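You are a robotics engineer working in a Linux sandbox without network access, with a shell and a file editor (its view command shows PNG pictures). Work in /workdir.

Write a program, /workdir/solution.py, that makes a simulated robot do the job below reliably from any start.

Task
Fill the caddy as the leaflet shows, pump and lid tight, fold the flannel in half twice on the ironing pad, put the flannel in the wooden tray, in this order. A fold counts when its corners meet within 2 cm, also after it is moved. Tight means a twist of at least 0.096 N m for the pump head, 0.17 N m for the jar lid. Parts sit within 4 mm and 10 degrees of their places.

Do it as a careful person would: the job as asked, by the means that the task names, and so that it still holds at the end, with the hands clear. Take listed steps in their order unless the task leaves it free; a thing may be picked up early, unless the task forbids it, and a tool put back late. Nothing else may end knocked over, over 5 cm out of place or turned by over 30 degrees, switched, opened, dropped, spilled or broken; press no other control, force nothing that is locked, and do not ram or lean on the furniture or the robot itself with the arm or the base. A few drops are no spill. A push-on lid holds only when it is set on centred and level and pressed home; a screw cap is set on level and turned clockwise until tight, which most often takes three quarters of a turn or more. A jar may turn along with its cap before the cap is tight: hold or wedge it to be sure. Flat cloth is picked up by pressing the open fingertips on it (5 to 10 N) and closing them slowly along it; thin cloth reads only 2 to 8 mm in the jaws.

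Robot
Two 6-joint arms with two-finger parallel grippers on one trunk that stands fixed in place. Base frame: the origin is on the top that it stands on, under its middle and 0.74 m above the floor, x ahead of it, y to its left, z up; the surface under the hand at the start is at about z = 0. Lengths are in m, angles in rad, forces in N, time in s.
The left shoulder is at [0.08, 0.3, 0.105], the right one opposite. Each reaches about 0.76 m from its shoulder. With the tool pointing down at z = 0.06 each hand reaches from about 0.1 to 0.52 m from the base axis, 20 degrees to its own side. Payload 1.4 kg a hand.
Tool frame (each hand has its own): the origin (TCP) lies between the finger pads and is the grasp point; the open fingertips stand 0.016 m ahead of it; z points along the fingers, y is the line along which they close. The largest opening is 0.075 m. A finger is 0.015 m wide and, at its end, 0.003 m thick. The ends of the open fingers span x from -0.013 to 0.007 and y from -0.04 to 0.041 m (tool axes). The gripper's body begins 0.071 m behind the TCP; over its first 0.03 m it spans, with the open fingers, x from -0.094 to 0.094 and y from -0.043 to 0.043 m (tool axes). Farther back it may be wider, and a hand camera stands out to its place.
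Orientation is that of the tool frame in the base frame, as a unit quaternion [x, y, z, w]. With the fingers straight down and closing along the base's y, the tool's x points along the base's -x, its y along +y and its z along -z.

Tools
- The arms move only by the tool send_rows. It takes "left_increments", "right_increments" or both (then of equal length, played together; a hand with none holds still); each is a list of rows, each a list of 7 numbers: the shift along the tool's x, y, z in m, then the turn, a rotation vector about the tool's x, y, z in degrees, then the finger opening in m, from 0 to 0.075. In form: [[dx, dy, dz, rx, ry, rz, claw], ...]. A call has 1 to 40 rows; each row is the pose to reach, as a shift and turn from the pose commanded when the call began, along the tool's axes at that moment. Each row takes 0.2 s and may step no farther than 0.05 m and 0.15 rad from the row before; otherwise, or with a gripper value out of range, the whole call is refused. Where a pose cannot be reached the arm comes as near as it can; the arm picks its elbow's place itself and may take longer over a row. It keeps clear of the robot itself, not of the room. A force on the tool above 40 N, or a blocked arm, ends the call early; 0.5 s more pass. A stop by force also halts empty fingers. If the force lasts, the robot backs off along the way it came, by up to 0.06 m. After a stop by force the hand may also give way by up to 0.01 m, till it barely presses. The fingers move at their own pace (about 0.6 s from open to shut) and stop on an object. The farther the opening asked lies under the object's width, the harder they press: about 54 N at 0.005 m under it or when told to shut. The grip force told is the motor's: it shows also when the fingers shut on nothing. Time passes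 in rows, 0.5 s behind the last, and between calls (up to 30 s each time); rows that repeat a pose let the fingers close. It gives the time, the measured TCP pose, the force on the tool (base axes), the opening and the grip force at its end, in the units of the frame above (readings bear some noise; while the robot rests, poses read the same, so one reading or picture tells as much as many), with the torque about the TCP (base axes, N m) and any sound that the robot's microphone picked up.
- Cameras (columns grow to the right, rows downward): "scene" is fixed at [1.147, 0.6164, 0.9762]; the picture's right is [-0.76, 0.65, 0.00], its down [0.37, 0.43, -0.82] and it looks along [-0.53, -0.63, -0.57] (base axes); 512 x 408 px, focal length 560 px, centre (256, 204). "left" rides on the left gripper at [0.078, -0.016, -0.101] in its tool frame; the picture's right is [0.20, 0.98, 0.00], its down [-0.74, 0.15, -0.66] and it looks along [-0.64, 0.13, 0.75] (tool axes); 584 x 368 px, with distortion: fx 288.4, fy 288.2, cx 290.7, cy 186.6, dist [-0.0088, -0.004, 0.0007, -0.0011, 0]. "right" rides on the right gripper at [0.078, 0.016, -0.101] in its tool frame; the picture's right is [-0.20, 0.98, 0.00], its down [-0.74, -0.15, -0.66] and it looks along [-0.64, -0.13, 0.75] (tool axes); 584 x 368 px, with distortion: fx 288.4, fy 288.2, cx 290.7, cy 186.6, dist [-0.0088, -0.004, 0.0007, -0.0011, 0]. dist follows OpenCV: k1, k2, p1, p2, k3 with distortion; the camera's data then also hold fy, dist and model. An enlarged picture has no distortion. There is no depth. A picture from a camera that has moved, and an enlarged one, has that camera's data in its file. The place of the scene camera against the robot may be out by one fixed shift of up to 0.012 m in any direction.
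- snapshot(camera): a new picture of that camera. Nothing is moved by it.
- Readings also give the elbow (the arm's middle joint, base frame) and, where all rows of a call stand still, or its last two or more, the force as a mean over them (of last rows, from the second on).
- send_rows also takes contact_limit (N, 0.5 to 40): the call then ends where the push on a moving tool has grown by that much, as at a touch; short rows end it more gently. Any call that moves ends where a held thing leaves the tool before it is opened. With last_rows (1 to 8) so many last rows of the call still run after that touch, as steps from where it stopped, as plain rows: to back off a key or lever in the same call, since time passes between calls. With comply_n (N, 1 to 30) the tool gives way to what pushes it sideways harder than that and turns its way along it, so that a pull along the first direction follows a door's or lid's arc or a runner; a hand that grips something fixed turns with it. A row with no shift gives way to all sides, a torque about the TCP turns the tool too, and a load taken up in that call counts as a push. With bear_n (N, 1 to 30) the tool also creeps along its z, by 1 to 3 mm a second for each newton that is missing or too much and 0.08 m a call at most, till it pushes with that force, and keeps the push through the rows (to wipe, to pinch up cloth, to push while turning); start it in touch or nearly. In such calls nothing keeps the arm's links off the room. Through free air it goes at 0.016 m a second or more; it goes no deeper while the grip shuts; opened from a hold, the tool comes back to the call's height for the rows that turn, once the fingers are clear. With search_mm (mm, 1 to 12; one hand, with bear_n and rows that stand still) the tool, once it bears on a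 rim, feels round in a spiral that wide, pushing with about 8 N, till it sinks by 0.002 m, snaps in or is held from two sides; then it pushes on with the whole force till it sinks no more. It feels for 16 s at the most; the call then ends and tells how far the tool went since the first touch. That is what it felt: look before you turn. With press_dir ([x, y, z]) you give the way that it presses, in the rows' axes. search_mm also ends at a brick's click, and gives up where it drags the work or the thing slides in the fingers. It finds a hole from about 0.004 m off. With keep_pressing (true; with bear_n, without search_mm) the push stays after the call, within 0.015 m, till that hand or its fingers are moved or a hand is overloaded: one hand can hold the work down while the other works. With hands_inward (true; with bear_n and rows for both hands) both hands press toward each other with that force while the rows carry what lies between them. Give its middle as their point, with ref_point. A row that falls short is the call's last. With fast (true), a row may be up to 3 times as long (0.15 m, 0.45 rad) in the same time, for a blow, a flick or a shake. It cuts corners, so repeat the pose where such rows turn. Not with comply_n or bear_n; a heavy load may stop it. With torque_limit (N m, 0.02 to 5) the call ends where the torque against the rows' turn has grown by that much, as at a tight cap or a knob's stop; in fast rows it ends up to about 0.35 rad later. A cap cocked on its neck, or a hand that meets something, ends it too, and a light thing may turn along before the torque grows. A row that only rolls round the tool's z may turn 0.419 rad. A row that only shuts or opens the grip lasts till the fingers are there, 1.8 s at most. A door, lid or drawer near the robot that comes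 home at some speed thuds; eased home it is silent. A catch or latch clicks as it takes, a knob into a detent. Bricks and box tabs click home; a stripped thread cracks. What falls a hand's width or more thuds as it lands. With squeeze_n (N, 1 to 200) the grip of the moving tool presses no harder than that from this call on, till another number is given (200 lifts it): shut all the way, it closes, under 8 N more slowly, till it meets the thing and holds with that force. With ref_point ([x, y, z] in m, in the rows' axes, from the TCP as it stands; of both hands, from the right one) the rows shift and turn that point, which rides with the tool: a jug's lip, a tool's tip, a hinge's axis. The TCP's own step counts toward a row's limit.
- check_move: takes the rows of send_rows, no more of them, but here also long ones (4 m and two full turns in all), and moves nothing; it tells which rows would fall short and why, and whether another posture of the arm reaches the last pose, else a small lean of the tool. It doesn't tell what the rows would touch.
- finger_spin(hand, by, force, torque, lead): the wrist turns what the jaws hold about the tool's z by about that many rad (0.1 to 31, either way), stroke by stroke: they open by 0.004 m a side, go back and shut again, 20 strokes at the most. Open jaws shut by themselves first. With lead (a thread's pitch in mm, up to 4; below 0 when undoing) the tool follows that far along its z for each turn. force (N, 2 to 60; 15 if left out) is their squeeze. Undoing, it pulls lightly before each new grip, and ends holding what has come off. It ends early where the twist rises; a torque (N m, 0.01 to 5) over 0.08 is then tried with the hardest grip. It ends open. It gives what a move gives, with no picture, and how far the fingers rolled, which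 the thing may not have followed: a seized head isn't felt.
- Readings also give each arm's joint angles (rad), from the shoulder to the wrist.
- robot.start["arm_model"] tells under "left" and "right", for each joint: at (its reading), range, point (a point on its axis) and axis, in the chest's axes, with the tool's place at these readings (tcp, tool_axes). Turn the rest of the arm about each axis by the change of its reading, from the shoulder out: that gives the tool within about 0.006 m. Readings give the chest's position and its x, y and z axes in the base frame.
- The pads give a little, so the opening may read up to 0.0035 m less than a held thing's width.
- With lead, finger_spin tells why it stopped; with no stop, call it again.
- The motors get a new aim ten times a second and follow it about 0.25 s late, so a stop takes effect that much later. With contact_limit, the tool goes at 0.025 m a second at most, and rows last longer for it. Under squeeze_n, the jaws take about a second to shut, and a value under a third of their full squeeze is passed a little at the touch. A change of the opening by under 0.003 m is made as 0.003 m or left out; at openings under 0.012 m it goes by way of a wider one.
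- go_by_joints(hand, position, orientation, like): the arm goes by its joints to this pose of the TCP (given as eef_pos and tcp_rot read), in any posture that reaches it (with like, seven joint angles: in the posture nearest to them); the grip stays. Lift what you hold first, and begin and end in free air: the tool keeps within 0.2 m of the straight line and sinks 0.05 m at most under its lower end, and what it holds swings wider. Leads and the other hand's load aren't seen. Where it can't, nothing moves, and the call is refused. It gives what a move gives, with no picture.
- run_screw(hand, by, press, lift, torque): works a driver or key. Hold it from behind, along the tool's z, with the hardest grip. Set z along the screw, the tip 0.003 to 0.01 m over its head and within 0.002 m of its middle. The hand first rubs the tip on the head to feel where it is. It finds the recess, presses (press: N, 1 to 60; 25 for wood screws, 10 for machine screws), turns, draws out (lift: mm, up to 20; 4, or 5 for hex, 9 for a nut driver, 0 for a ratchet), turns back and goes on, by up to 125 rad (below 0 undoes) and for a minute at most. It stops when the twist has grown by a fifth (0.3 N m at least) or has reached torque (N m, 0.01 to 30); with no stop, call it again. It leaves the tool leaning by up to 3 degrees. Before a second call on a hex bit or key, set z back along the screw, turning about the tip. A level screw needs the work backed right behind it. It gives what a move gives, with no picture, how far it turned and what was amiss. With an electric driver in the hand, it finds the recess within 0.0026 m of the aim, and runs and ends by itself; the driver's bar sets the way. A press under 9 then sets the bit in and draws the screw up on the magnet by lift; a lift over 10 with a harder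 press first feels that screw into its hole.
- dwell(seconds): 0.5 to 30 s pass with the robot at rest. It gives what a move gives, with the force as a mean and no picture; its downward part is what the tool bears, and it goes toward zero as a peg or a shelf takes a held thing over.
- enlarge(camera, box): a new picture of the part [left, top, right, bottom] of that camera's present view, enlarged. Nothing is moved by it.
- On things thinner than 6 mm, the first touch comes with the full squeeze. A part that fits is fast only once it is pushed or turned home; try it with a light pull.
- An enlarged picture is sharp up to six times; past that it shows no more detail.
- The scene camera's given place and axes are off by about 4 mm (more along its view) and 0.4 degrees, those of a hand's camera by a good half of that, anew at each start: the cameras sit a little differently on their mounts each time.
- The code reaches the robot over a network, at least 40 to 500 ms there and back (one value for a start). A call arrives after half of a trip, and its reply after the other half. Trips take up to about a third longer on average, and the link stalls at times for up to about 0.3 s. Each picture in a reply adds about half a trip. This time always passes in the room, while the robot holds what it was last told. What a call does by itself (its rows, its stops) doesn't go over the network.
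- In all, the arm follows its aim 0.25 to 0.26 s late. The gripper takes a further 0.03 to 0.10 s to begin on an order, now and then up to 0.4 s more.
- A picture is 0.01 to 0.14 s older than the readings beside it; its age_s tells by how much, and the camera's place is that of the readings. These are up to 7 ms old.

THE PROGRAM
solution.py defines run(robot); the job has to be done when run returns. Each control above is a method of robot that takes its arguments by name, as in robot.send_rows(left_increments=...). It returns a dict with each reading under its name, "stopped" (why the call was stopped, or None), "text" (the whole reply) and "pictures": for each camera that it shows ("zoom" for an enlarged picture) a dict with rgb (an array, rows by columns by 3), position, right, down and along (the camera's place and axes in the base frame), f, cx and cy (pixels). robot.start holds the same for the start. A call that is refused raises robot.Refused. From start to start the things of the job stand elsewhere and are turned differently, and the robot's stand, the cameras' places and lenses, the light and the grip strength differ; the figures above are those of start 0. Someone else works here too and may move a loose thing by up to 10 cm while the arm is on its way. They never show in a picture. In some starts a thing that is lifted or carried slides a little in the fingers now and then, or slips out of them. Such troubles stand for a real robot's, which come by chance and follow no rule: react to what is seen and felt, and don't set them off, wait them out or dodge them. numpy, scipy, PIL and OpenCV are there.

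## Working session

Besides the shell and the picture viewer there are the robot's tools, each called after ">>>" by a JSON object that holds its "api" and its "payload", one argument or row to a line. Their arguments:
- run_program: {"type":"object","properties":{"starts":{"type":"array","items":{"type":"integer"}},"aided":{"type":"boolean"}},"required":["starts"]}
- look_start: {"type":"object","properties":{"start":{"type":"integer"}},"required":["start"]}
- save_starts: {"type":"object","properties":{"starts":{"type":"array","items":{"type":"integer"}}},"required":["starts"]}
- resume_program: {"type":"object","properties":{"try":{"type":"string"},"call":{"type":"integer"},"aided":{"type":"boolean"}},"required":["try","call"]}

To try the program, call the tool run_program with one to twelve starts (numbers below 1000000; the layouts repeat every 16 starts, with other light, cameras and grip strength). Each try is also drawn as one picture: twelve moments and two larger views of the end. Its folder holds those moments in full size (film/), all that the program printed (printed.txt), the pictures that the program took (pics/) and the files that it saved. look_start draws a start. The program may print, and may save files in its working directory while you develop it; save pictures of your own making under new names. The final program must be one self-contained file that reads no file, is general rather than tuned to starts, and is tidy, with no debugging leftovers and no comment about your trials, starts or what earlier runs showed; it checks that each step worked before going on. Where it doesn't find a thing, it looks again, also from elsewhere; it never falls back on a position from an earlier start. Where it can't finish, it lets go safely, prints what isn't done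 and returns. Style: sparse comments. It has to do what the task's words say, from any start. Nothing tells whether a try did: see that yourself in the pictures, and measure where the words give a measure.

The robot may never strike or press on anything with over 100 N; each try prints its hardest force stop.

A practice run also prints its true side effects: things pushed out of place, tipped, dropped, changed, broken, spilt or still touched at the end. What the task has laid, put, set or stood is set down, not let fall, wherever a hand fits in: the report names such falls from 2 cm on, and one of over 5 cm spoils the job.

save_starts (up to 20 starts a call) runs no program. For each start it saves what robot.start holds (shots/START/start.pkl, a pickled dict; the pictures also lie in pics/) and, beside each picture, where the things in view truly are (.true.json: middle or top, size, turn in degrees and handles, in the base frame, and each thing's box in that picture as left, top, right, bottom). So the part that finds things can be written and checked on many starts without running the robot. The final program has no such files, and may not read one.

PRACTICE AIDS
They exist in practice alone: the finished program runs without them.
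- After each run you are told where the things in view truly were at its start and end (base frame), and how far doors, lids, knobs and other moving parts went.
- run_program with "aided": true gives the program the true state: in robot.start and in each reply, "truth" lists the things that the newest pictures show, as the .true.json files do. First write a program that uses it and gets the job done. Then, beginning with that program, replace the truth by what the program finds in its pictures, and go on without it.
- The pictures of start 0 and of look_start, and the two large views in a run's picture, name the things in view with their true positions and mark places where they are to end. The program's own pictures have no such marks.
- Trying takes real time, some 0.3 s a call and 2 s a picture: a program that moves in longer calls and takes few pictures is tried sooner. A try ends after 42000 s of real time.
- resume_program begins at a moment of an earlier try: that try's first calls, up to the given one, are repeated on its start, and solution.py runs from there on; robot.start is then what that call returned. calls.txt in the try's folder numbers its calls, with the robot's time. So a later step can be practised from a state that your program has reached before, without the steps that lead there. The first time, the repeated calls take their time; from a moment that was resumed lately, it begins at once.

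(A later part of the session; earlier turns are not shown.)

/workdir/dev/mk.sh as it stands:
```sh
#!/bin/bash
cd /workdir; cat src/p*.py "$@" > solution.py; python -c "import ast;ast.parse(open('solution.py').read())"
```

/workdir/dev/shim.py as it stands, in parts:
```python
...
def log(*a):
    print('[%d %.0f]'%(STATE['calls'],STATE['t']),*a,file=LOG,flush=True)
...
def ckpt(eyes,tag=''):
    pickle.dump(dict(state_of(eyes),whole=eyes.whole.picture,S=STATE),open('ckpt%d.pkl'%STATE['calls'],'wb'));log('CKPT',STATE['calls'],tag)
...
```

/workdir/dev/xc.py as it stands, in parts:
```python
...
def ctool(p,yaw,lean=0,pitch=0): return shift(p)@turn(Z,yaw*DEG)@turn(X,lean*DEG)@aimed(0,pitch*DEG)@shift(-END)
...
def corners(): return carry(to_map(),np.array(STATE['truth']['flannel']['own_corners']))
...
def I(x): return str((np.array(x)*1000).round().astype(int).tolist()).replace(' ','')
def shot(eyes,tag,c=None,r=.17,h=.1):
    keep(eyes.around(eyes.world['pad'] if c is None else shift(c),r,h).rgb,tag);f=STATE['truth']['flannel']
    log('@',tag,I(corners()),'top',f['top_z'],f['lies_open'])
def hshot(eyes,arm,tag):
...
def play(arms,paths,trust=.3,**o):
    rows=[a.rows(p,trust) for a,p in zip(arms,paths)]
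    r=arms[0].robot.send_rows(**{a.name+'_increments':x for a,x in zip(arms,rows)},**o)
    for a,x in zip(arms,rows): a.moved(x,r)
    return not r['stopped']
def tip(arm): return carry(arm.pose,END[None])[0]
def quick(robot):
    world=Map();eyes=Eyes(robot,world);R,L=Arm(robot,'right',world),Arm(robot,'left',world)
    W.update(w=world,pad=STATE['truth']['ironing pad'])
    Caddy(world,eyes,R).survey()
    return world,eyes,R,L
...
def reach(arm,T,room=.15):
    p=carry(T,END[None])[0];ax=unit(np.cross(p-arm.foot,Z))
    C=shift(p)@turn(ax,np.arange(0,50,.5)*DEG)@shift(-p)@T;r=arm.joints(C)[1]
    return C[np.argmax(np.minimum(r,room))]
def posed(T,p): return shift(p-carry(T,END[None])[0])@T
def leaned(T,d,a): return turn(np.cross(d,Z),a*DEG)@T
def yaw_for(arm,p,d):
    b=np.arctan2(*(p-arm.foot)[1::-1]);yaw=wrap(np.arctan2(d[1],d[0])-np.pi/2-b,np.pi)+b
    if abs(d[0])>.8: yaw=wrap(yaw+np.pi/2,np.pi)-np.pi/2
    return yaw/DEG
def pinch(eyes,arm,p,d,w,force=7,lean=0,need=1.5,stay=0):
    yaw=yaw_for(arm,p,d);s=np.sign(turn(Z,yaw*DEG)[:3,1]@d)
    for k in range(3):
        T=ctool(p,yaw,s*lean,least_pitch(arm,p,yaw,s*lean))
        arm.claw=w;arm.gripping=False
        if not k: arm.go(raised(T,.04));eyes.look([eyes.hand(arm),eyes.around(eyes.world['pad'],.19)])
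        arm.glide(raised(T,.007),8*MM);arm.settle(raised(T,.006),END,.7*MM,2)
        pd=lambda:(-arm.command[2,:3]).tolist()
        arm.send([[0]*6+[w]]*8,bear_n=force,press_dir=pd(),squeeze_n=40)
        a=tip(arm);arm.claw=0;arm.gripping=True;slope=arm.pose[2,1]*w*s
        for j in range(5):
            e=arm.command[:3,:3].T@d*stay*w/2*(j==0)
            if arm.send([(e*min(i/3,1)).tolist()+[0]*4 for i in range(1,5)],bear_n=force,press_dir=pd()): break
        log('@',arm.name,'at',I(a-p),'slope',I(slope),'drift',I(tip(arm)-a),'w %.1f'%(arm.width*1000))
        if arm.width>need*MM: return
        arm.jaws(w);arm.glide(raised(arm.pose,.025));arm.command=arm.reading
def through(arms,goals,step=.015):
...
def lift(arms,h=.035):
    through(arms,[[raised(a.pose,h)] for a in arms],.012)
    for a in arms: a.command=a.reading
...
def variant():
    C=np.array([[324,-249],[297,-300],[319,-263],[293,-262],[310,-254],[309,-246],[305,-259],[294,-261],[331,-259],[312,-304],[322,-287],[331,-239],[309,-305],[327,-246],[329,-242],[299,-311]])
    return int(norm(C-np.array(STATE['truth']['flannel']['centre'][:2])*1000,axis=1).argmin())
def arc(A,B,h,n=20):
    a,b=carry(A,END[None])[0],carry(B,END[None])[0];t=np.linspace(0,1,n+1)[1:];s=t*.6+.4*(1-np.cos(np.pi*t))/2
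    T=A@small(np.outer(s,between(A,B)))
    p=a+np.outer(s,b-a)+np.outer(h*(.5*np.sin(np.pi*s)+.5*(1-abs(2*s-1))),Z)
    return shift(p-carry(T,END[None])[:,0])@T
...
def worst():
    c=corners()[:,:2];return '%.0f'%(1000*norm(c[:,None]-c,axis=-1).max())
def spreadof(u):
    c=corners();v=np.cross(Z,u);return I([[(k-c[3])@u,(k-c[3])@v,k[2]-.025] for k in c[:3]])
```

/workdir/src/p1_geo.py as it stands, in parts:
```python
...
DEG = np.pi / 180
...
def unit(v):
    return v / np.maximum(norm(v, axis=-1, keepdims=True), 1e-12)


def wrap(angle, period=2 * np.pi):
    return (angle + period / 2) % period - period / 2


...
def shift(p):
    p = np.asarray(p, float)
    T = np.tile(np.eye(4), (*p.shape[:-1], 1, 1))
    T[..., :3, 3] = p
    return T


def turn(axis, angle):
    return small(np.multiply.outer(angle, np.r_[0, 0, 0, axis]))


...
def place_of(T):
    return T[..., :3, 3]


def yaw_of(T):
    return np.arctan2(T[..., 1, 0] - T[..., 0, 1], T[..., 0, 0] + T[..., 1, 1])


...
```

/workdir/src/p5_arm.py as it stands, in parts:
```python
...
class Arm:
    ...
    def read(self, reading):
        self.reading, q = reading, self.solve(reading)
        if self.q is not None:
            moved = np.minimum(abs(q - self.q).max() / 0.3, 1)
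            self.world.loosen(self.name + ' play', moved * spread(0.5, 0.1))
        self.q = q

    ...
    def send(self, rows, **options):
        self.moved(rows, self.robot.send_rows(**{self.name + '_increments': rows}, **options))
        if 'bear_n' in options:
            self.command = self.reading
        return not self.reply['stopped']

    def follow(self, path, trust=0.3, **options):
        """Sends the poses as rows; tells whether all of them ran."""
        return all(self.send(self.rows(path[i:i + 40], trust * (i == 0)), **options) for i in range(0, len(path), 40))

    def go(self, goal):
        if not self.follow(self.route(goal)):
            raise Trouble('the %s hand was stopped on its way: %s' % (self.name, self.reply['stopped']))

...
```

View /workdir/dev/v.png

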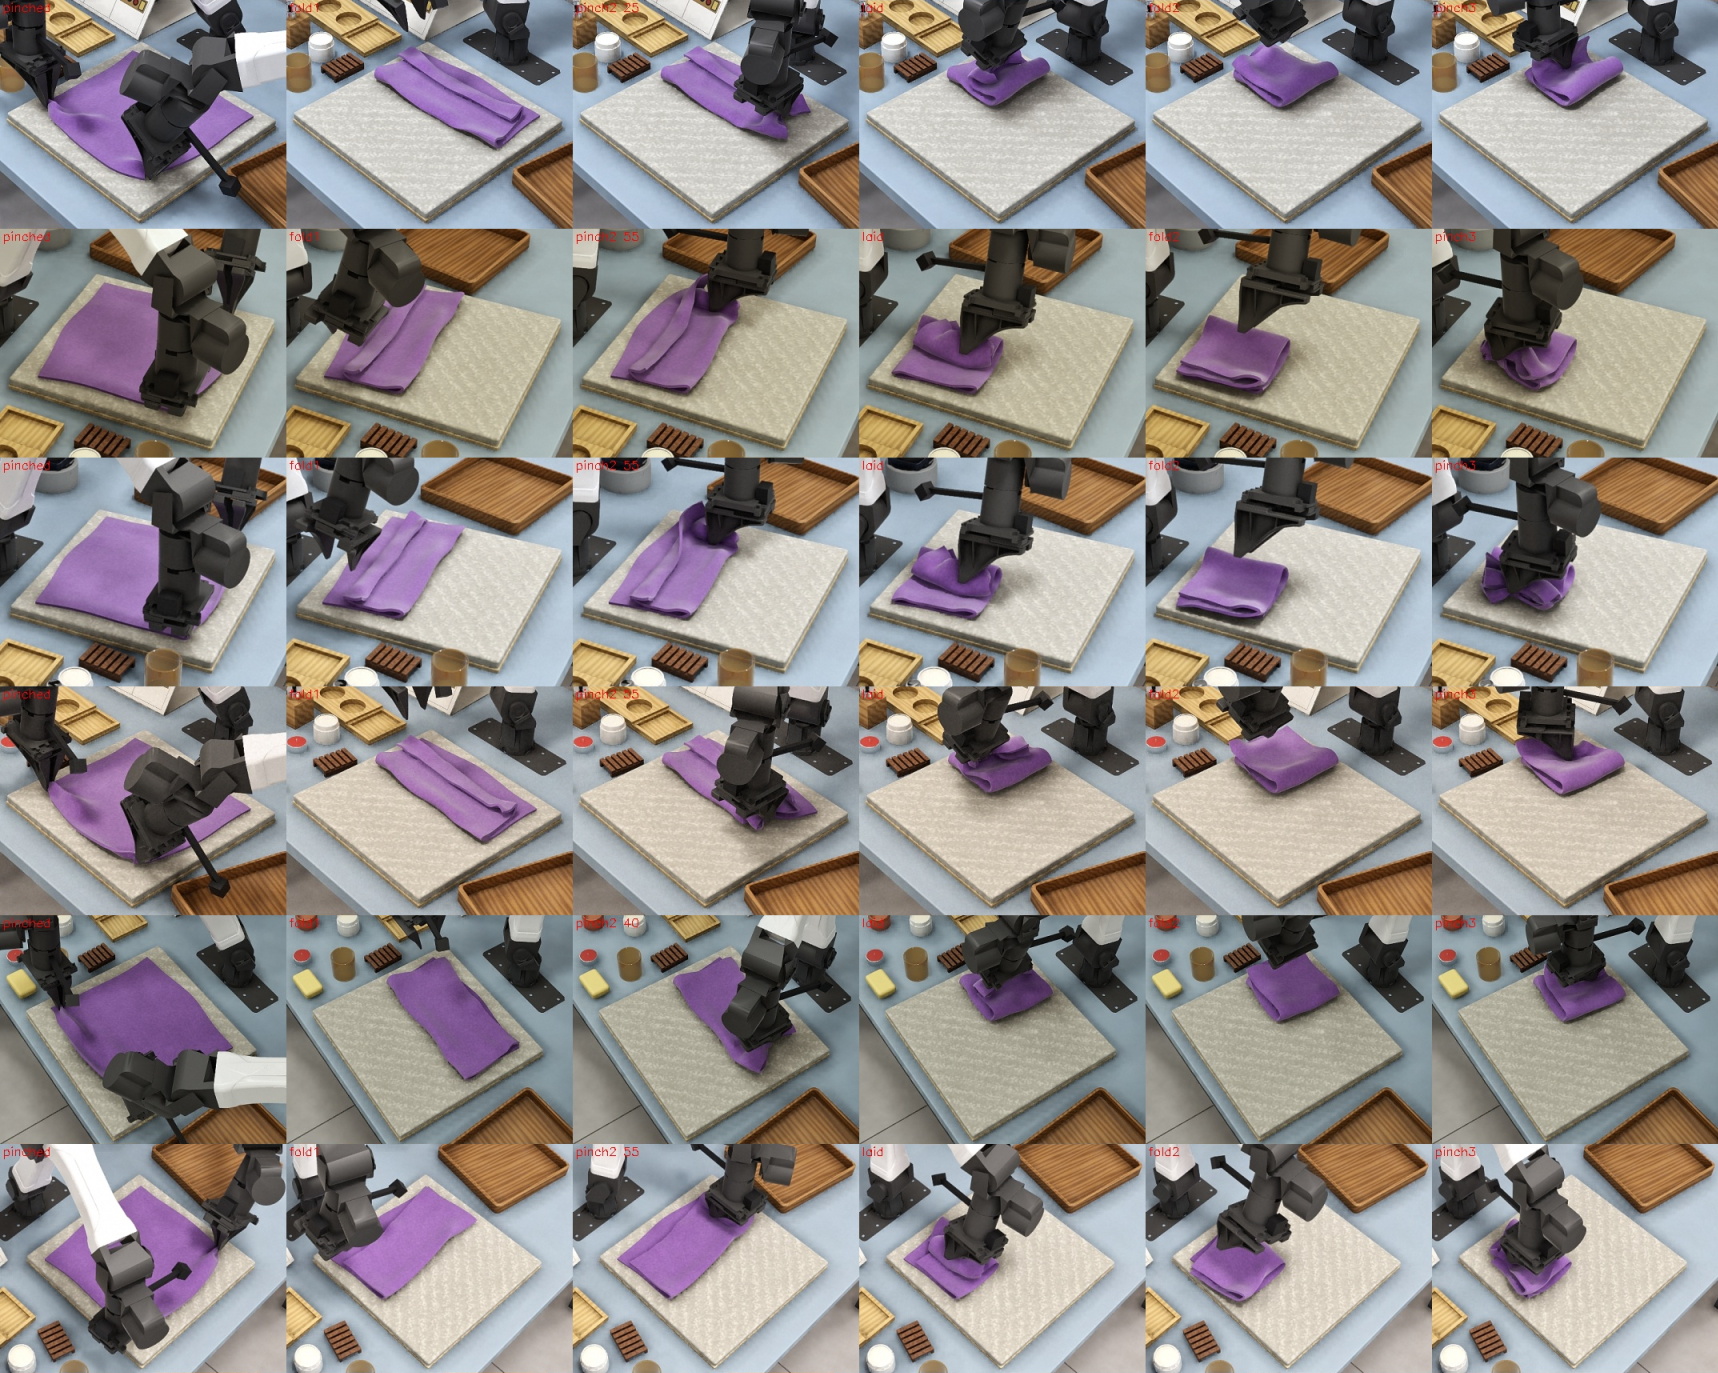

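```bash
cd /workdir; for s in 0 1 2 3 4 5 6 7 8 9 10 11; do d=runs/017_start$s; echo $s $(stat -c %y $d/solution.py | cut -c12-19) $(stat -c %y $d/look001.pkl | cut -c12-19) $(stat -c %y $d/log.txt | cut -c12-19) $(stat -c %y $d/film.png | cut -c12-19); done; for s in 1 9 10 11 2; do grep -E '@ (held|tip|right|left|pinched )' runs/017_start$s/log.txt | head -6| sed 's/^[^@]*@//' | tr '\n' ' '; echo; done; for d in runs/008_start2 runs/009_start1 runs/016_start?; do echo $d $(stat -c %y $d/solution.py | cut -c12-19) $(stat -c %y $d/look001.pkl | cut -c12-19) $(stat -c %y $d/log.txt | cut -c12-19) $(stat -c %y $d/film.png | cut -c12-19) $(tail -1 $d/calls.txt | cut -c1-40); done; df -h /workdir | tail -1
```

```text
0 18:22:32 18:23:30 18:37:16 00:00:00
1 18:21:48 18:22:40 18:34:28 00:00:00
2 18:22:30 18:23:30 18:36:40 00:00:00
3 18:22:31 18:23:29 18:36:03 00:00:00
4 18:21:50 18:22:41 18:37:00 00:00:00
5 18:22:33 18:23:33 18:37:50 00:00:00
6 18:22:27 18:23:17 18:35:54 00:00:00
7 18:21:47 18:22:40 18:36:33 00:00:00
8 18:21:47 18:22:35 18:34:38 00:00:00
9 18:22:32 18:23:30 18:37:00 00:00:00
10 18:21:50 18:22:38 18:34:36 00:00:00
11 18:21:46 18:22:40 18:34:59 00:00:00
 right at [0,0,-3] slope 2 drift [-19,-3,1] w 14.8  left at [0,-1,-5] slope 1 drift [-20,-4,0] w 10.5  pinched [[409,-423,23],[415,-164,27],[136,-183,25],[184,-458,25]] top 0.043 0.96  held [57,48] [10,4]  tips [[4,-2,3],[1,0,2]] [6,0]  right at [0,-1,-9] slope 5 drift [5,-25,2] w 14.6 
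 right at [1,0,-1] slope 1 drift [-18,-2,1] w 18.3  left at [-1,0,-5] slope 2 drift [-23,-5,1] w 0.0  left at [-1,0,-6] slope 2 drift [-14,-2,2] w 17.7  pinched [[427,-425,23],[440,-162,27],[158,-178,25],[204,-454,25]] top 0.046 0.97  held [54,39] [12,2]  tips [[2,-2,5],[0,0,4]] [6,0] 
 right at [1,0,2] slope 2 drift [-16,0,0] w 4.6  left at [-2,-1,3] slope 2 drift [-19,-5,2] w 3.4  pinched [[435,-433,23],[424,-162,31],[197,-154,25],[196,-435,25]] top 0.041 0.92  held [51,66] [12,-11]  tips [[-3,6,8],[3,-8,11]] [4,3]  right at [0,1,-3] slope 5 drift [1,-23,3] w 21.6 
 right at [1,-1,-2] slope 2 drift [-19,2,1] w 11.8  left at [1,-1,2] slope 1 drift [-18,-4,1] w 3.8  pinched [[431,-363,39],[419,-106,27],[193,-98,25],[190,-379,25]] top 0.045 0.96  held [46,54] [-1,-10]  tips [[-3,-2,5],[1,0,1]] [2,4]  right at [-1,1,-7] slope 5 drift [0,-23,2] w 27.4 
 right at [1,0,-2] slope 2 drift [-23,1,1] w 7.2  left at [-1,-1,1] slope 2 drift [-17,-5,1] w 6.4  pinched [[425,-392,28],[413,-137,29],[182,-131,25],[198,-412,25]] top 0.039 0.94  held [55,51] [6,-5]  tips [[-2,1,5],[2,-5,6]] [5,4]  right at [1,0,-7] slope 4 drift [2,-28,2] w 16.1 
runs/008_start2 16:14:51 16:38:06 00:00:00 324 445.4 s snapshot
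runs/009_start1 16:42:22 16:42:50 16:52:32 00:00:00 187 216.3 s snapshot
runs/016_start0 18:00:35 18:01:17 18:14:30 00:00:00 64 122.6 s enlarge
runs/016_start1 18:00:32 18:01:06 18:14:28 00:00:00 65 114.2 s enlarge
runs/016_start2 18:00:35 18:01:19 18:14:52 00:00:00 64 124.1 s enlarge
runs/016_start3 18:00:35 18:01:15 18:13:01 00:00:00 63 108.8 s enlarge
runs/016_start4 18:00:33 18:01:12 18:15:26 00:00:00 63 129.8 s enlarge
runs/016_start5 18:00:35 18:01:17 18:16:04 00:00:00 65 130.7 s enlarge
/dev/vda        252G  2.5G   79G   3% /stat: cannot statx 'runs/008_start2/look001.pkl': No such file or directory
```

```bash
cd /workdir; cat > dev/g2.py <<'E'
import cv2,numpy as np,sys
run,sc,starts,idx=sys.argv[1],float(sys.argv[2]),eval(sys.argv[3]+','),eval(sys.argv[4]+',')
rows=[]
for s in starts:
    im=np.pad(cv2.imread('/workdir/runs/%s_start%d/shots.jpg'%(run,s)),((0,2000),(0,0),(0,0)));c=lambda k:im[k//4*286:k//4*286+286,k%4*358:k%4*358+358]
    rows.append(np.hstack([c(k) for k in idx]))
cv2.imwrite('/workdir/dev/v.png',cv2.resize(np.vstack(rows),None,fx=sc,fy=sc,interpolation=cv2.INTER_AREA))
E
python dev/g2.py 017 1 2,5,8,11 6,7,8,9; for s in 2 5 8 10 11; do grep -E '@ (pinch3|over|in|tray)' runs/017_start$s/log.txt | sed 's/^[^@]*@//' ; done
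```

```text
 pinch3 [[193,-369,52],[196,-375,48],[196,-342,85],[202,-366,27]] top 0.085 0.21
 over [[163,63,162],[165,58,160],[170,86,197],[171,67,139]] top 0.197 0.16
 in [[156,33,52],[158,27,50],[165,58,84],[163,34,29]] top 0.084 0.21
 in [[-7,-2,27],[-4,-8,25],[-2,24,59]]
 tray [[119,5,13],[133,-15,21],[134,6,28],[126,-15,8]] top 0.042 0.28
 pinch3 [[196,-368,62],[203,-377,56],[192,-348,93],[217,-379,25]] top 0.093 0.2
 over [[232,87,175],[238,79,167],[244,111,213],[273,77,125]] top 0.213 0.14
 in [[225,69,63],[229,59,56],[236,94,96],[260,49,14]] top 0.096 0.19
 in [[-38,12,38],[-32,3,31],[-32,39,71]]
 tray [[184,63,10],[204,30,14],[208,54,26],[184,26,8]] top 0.042 0.3
 pinch3 [[224,-364,25],[228,-385,25],[229,-368,27],[238,-373,23]] top 0.067 0.23
 over [[372,62,133],[368,43,118],[373,54,131],[374,39,108]] top 0.168 0.15
 in [[349,52,21],[339,32,22],[349,45,27],[340,7,9]] top 0.069 0.22
 in [[-4,46,-4],[-8,24,-3],[-2,39,2]]
 tray [[347,50,15],[311,5,10],[312,18,18],[319,-2,8]] top 0.048 0.26
 pinch3 [[176,-409,29],[184,-408,43],[194,-357,83],[197,-428,25]] top 0.083 0.26
 over [[248,-12,9],[278,46,100],[285,57,188],[263,-25,8]] top 0.188 0.22
 in [[248,-12,9],[284,13,19],[293,38,83],[264,-25,8]] top 0.083 0.25
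 in [[-15,14,-16],[22,37,-6],[33,61,58]]
 tray [[248,-12,10],[282,7,19],[284,2,72],[264,-25,8]] top 0.072 0.27
 pinch3 [[219,-333,31],[218,-366,32],[218,-352,40],[212,-341,46]] top 0.07 0.25
 over [[203,123,144],[195,107,121],[200,106,149],[179,60,13]] top 0.177 0.17
 in [[190,98,24],[180,78,14],[186,82,33],[176,56,13]] top 0.06 0.25
 in [[6,44,-1],[0,22,-11],[5,27,8]]
 tray [[186,101,14],[179,78,14],[178,72,24],[175,57,13]] top 0.054 0.25
```

View /workdir/dev/v.png

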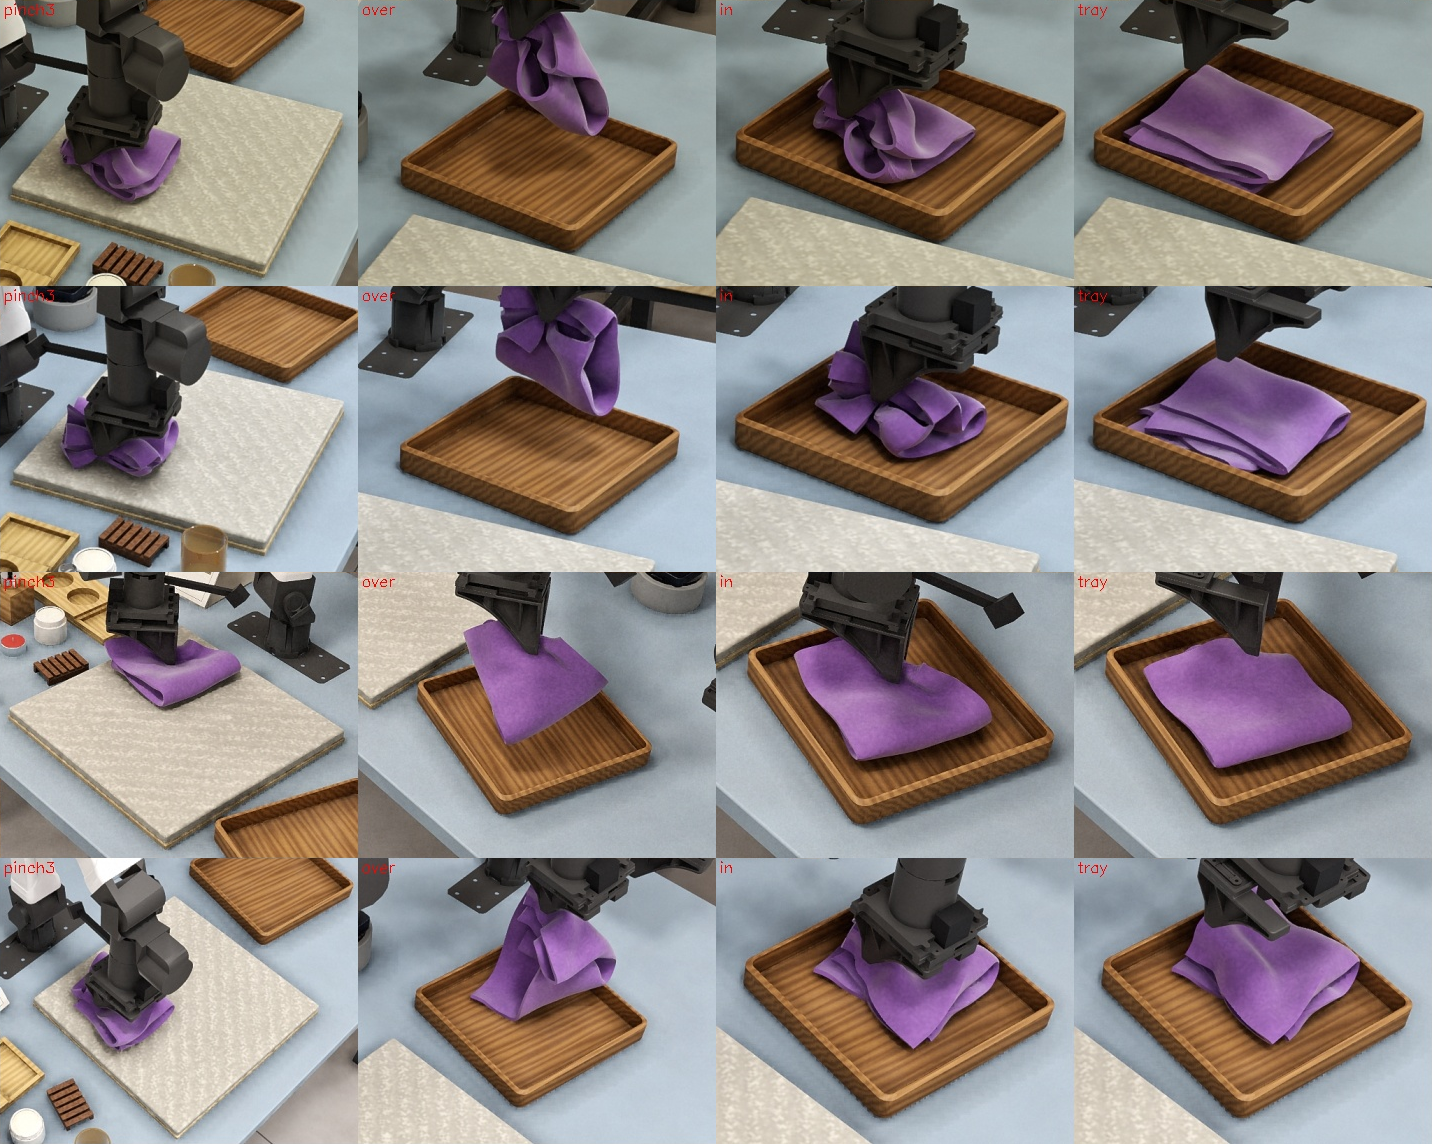

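```bash
cd /workdir; python - <<'E'
s=open('dev/xc.py').read()
a=s.index("        for j in range(5):\n            e=arm.command");b=s.index("        log('@',arm.name,'at'")
s=s[:a]+"""        for j in range(5):
            e=arm.command[:3,:3].T@d*stay/2;w0=arm.width;claws=[x for x in np.arange(w0-.011,.013,-.011)]+[0,0,0]
            if arm.send([(e*(w0-max(x,.006))).tolist()+[0,0,0,x] for x in claws],bear_n=force,press_dir=pd()): break
"""+s[b:]
s+='''def letgo(arms,d,w,fwd,up,keep=0):
    for a in arms: a.claw=w;a.gripping=False
    T0=[a.pose for a in arms]
    play(arms,[[T]*2+[reach(a,shift(t*(fwd*d+up*Z))@T) for t in (.2,.4,.6,.8,1)]+[reach(a,shift(fwd*d+(up+h)*Z)@T) for h in (.015,.035,.055)] for a,T in zip(arms,T0)],0)
'''
open('dev/xc.py','w').write(s)
E
cat > dev/x4.py <<'E'
def fold1(eyes,R,L,lean,w,fwd,up,out=.003):
    c=corners();c[:,2]=.026
    u=unit(c[0]-c[3]+c[1]-c[2]);v=np.cross(Z,u);A=(R,L)
    pinch(eyes,R,c[0]+.017*v-.025*u,-u,.06,stay=1,lean=2);c=corners();c[:,2]=.026;pinch(eyes,L,c[1]-.017*v-.025*u,-u,.06,stay=1,lean=2);shot(eyes,'pinched')
    c=corners();c[:,2]=.034;T0=[a.pose for a in A]
    held=[.282-(tip(R)-c[3])@u,.282-(tip(L)-c[2])@u];side=[(tip(R)-c[0])@v,(tip(L)-c[1])@v];log('@ held',I(held),I(side))
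    p=[c[3]+held[0]*u+(.017-out)*v,c[2]+held[1]*u-(.017-out)*v]
    through(A,[[shift(-.02*u+.025*Z+s*.003*v)@a.pose] for a,s in zip(A,(1,-1))],.012)
    for a in A: a.command=a.reading
    B=[ctool(q,yaw_for(a,q,u),0,0) for a,q in zip(A,p)]
    B=[reach(a,posed(leaned(b,-u,lean),q),.3) for a,b,q in zip(A,B,p)]
    slack=np.outer(np.sin(np.linspace(0.3,np.pi,20))*.007,v)
    play(A,[[reach(a,T) for T in shift(s*slack)@arc(a.pose,e,.085)] for a,e,s in zip(A,B,(1,-1))])
    log('@ tips',I([tip(a)-q for a,q in zip(A,p)]),I([R.width,L.width]));shot(eyes,'laid1')
    letgo(A,-u,w,fwd,up);L.go(ctool([.25,.3,.12],0));shot(eyes,'fold1');ckpt(eyes)
    c=corners();log('@ FOLD1',I([[(c[i]-c[j])@u,(c[i]-c[j])@v,(c[i]-c[j])[2]] for i,j in((0,3),(1,2))]))
def fold2(eyes,R,off,w=.07,lean=20,extra=0):
    c=corners();c[:,2]=.031;u=unit(np.cross(c[2]-c[3],Z));v=np.cross(Z,u)
    a=c[2]
    pinch(eyes,R,a+off*u-(w/2-.005)*v,-v,w,9,4,stay=1);shot(eyes,'pinch2 %d'%(off*1000))
    c=corners();c[:,2]=.044;b=c[3]
    held=.282-(tip(R)-b)@v;log('@ held',I([held,(tip(R)-a)@u]));q=b+off*u+(held+extra)*v
    through((R,),[[shift(-.02*v+.025*Z)@R.pose]],.012);R.command=R.reading
    B=posed(leaned(ctool(q,yaw_for(R,q,v)),-v,lean),q)
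    path=[reach(R,T) for T in arc(R.pose,B,.07)]
    R.follow(path);log('@ tip',I(tip(R)-q),I(R.width));shot(eyes,'laid')
    letgo((R,),-v,.04,.012,.03);shot(eyes,'fold2');log('@ FOLD2',spreadof(u),worst());ckpt(eyes)
    return u,v
def carry_off(eyes,R,u,v,kind,depth,w=.075,high=.025):
    world=eyes.world;c=corners();k=c.mean(0);k[2]=.03
    d=unit(v+u);e=unit(u-v)
    if kind=='cross': pinch(eyes,R,k+depth*d+.008*Z,e,w,8);shot(eyes,'pinch3')
    else:
        k=k+d*min((c-k)@d);e=d;pinch(eyes,R,k+(w/2-depth)*d+.008*Z,d,w,10,8,stay=1);shot(eyes,'pinch3')
    log('@ pinched',spreadof(u))
    T=R.pose;p=tip(R);mid=c.mean(0)+.08*u+.08*v;A=(R,);lift(A,.04)
    tray=place_of(world['tray']);spin=turn(Z,wrap(yaw_of(world['tray'])-np.arctan2(v[1],v[0])-10*DEG,np.pi/2)+10*DEG);f=spin[:3,:3]@d
    q=tray*[1,1,0]+spin[:3,:3]@((p-mid)*[1,1,0])+.015*f;B=spin@ctool(p,yaw_for(R,p,e))
    through(A,[[posed(T,p*[1,1,0]+.04*d+.16*Z),posed(B,q+.085*f+.16*Z)]],.025);shot(eyes,'over',tray,.14,.1)
    through(A,[[posed(B,q+.06*f+.10*Z),posed(B,q+.025*f+.05*Z),posed(B,q+high*Z)]],.012);shot(eyes,'in',tray,.12,.03);log('@ in',spreadof(spin[:3,:3]@u))
    letgo(A,0*f,.06,0,.02);shot(eyes,'tray',tray,.12,.03);log('@ TRAY',spreadof(spin[:3,:3]@u),worst())
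def experiment(robot):
    world,eyes,R,L=quick(robot);V=variant()
    fold1(eyes,R,L,*[(-30,.03,.012,.025),(-30,.03,.035,.012),(0,.04,.05,.008),(-45,.025,.03,.025)][V%4])
    u,v=fold2(eyes,R,.055,lean=(20,-20)[V//2%2])
    carry_off(eyes,R,u,v,*[('cross',.024),('cross',.032),('diag',.004,.06)][V%3])
E
cat > dev/res.sh <<'E'
#!/bin/bash
cd /workdir; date; for d in $(ls -d runs/$1_* | sort -t t -k3 -n); do echo "${d##*start} $(grep -E "@ ($2)|Trace|Error|Trouble" $d/log.txt | sed 's/^[^@]*@//' | tr '\n' ' ')"; done
E
chmod +x dev/res.sh; sed -i "s/log('@',tag,I(corners())/log('#',tag,I(corners())/" dev/xc.py; dev/mk.sh dev/devutil.py dev/shim.py dev/xc.py dev/x4.py
```

```text
(no output)
```

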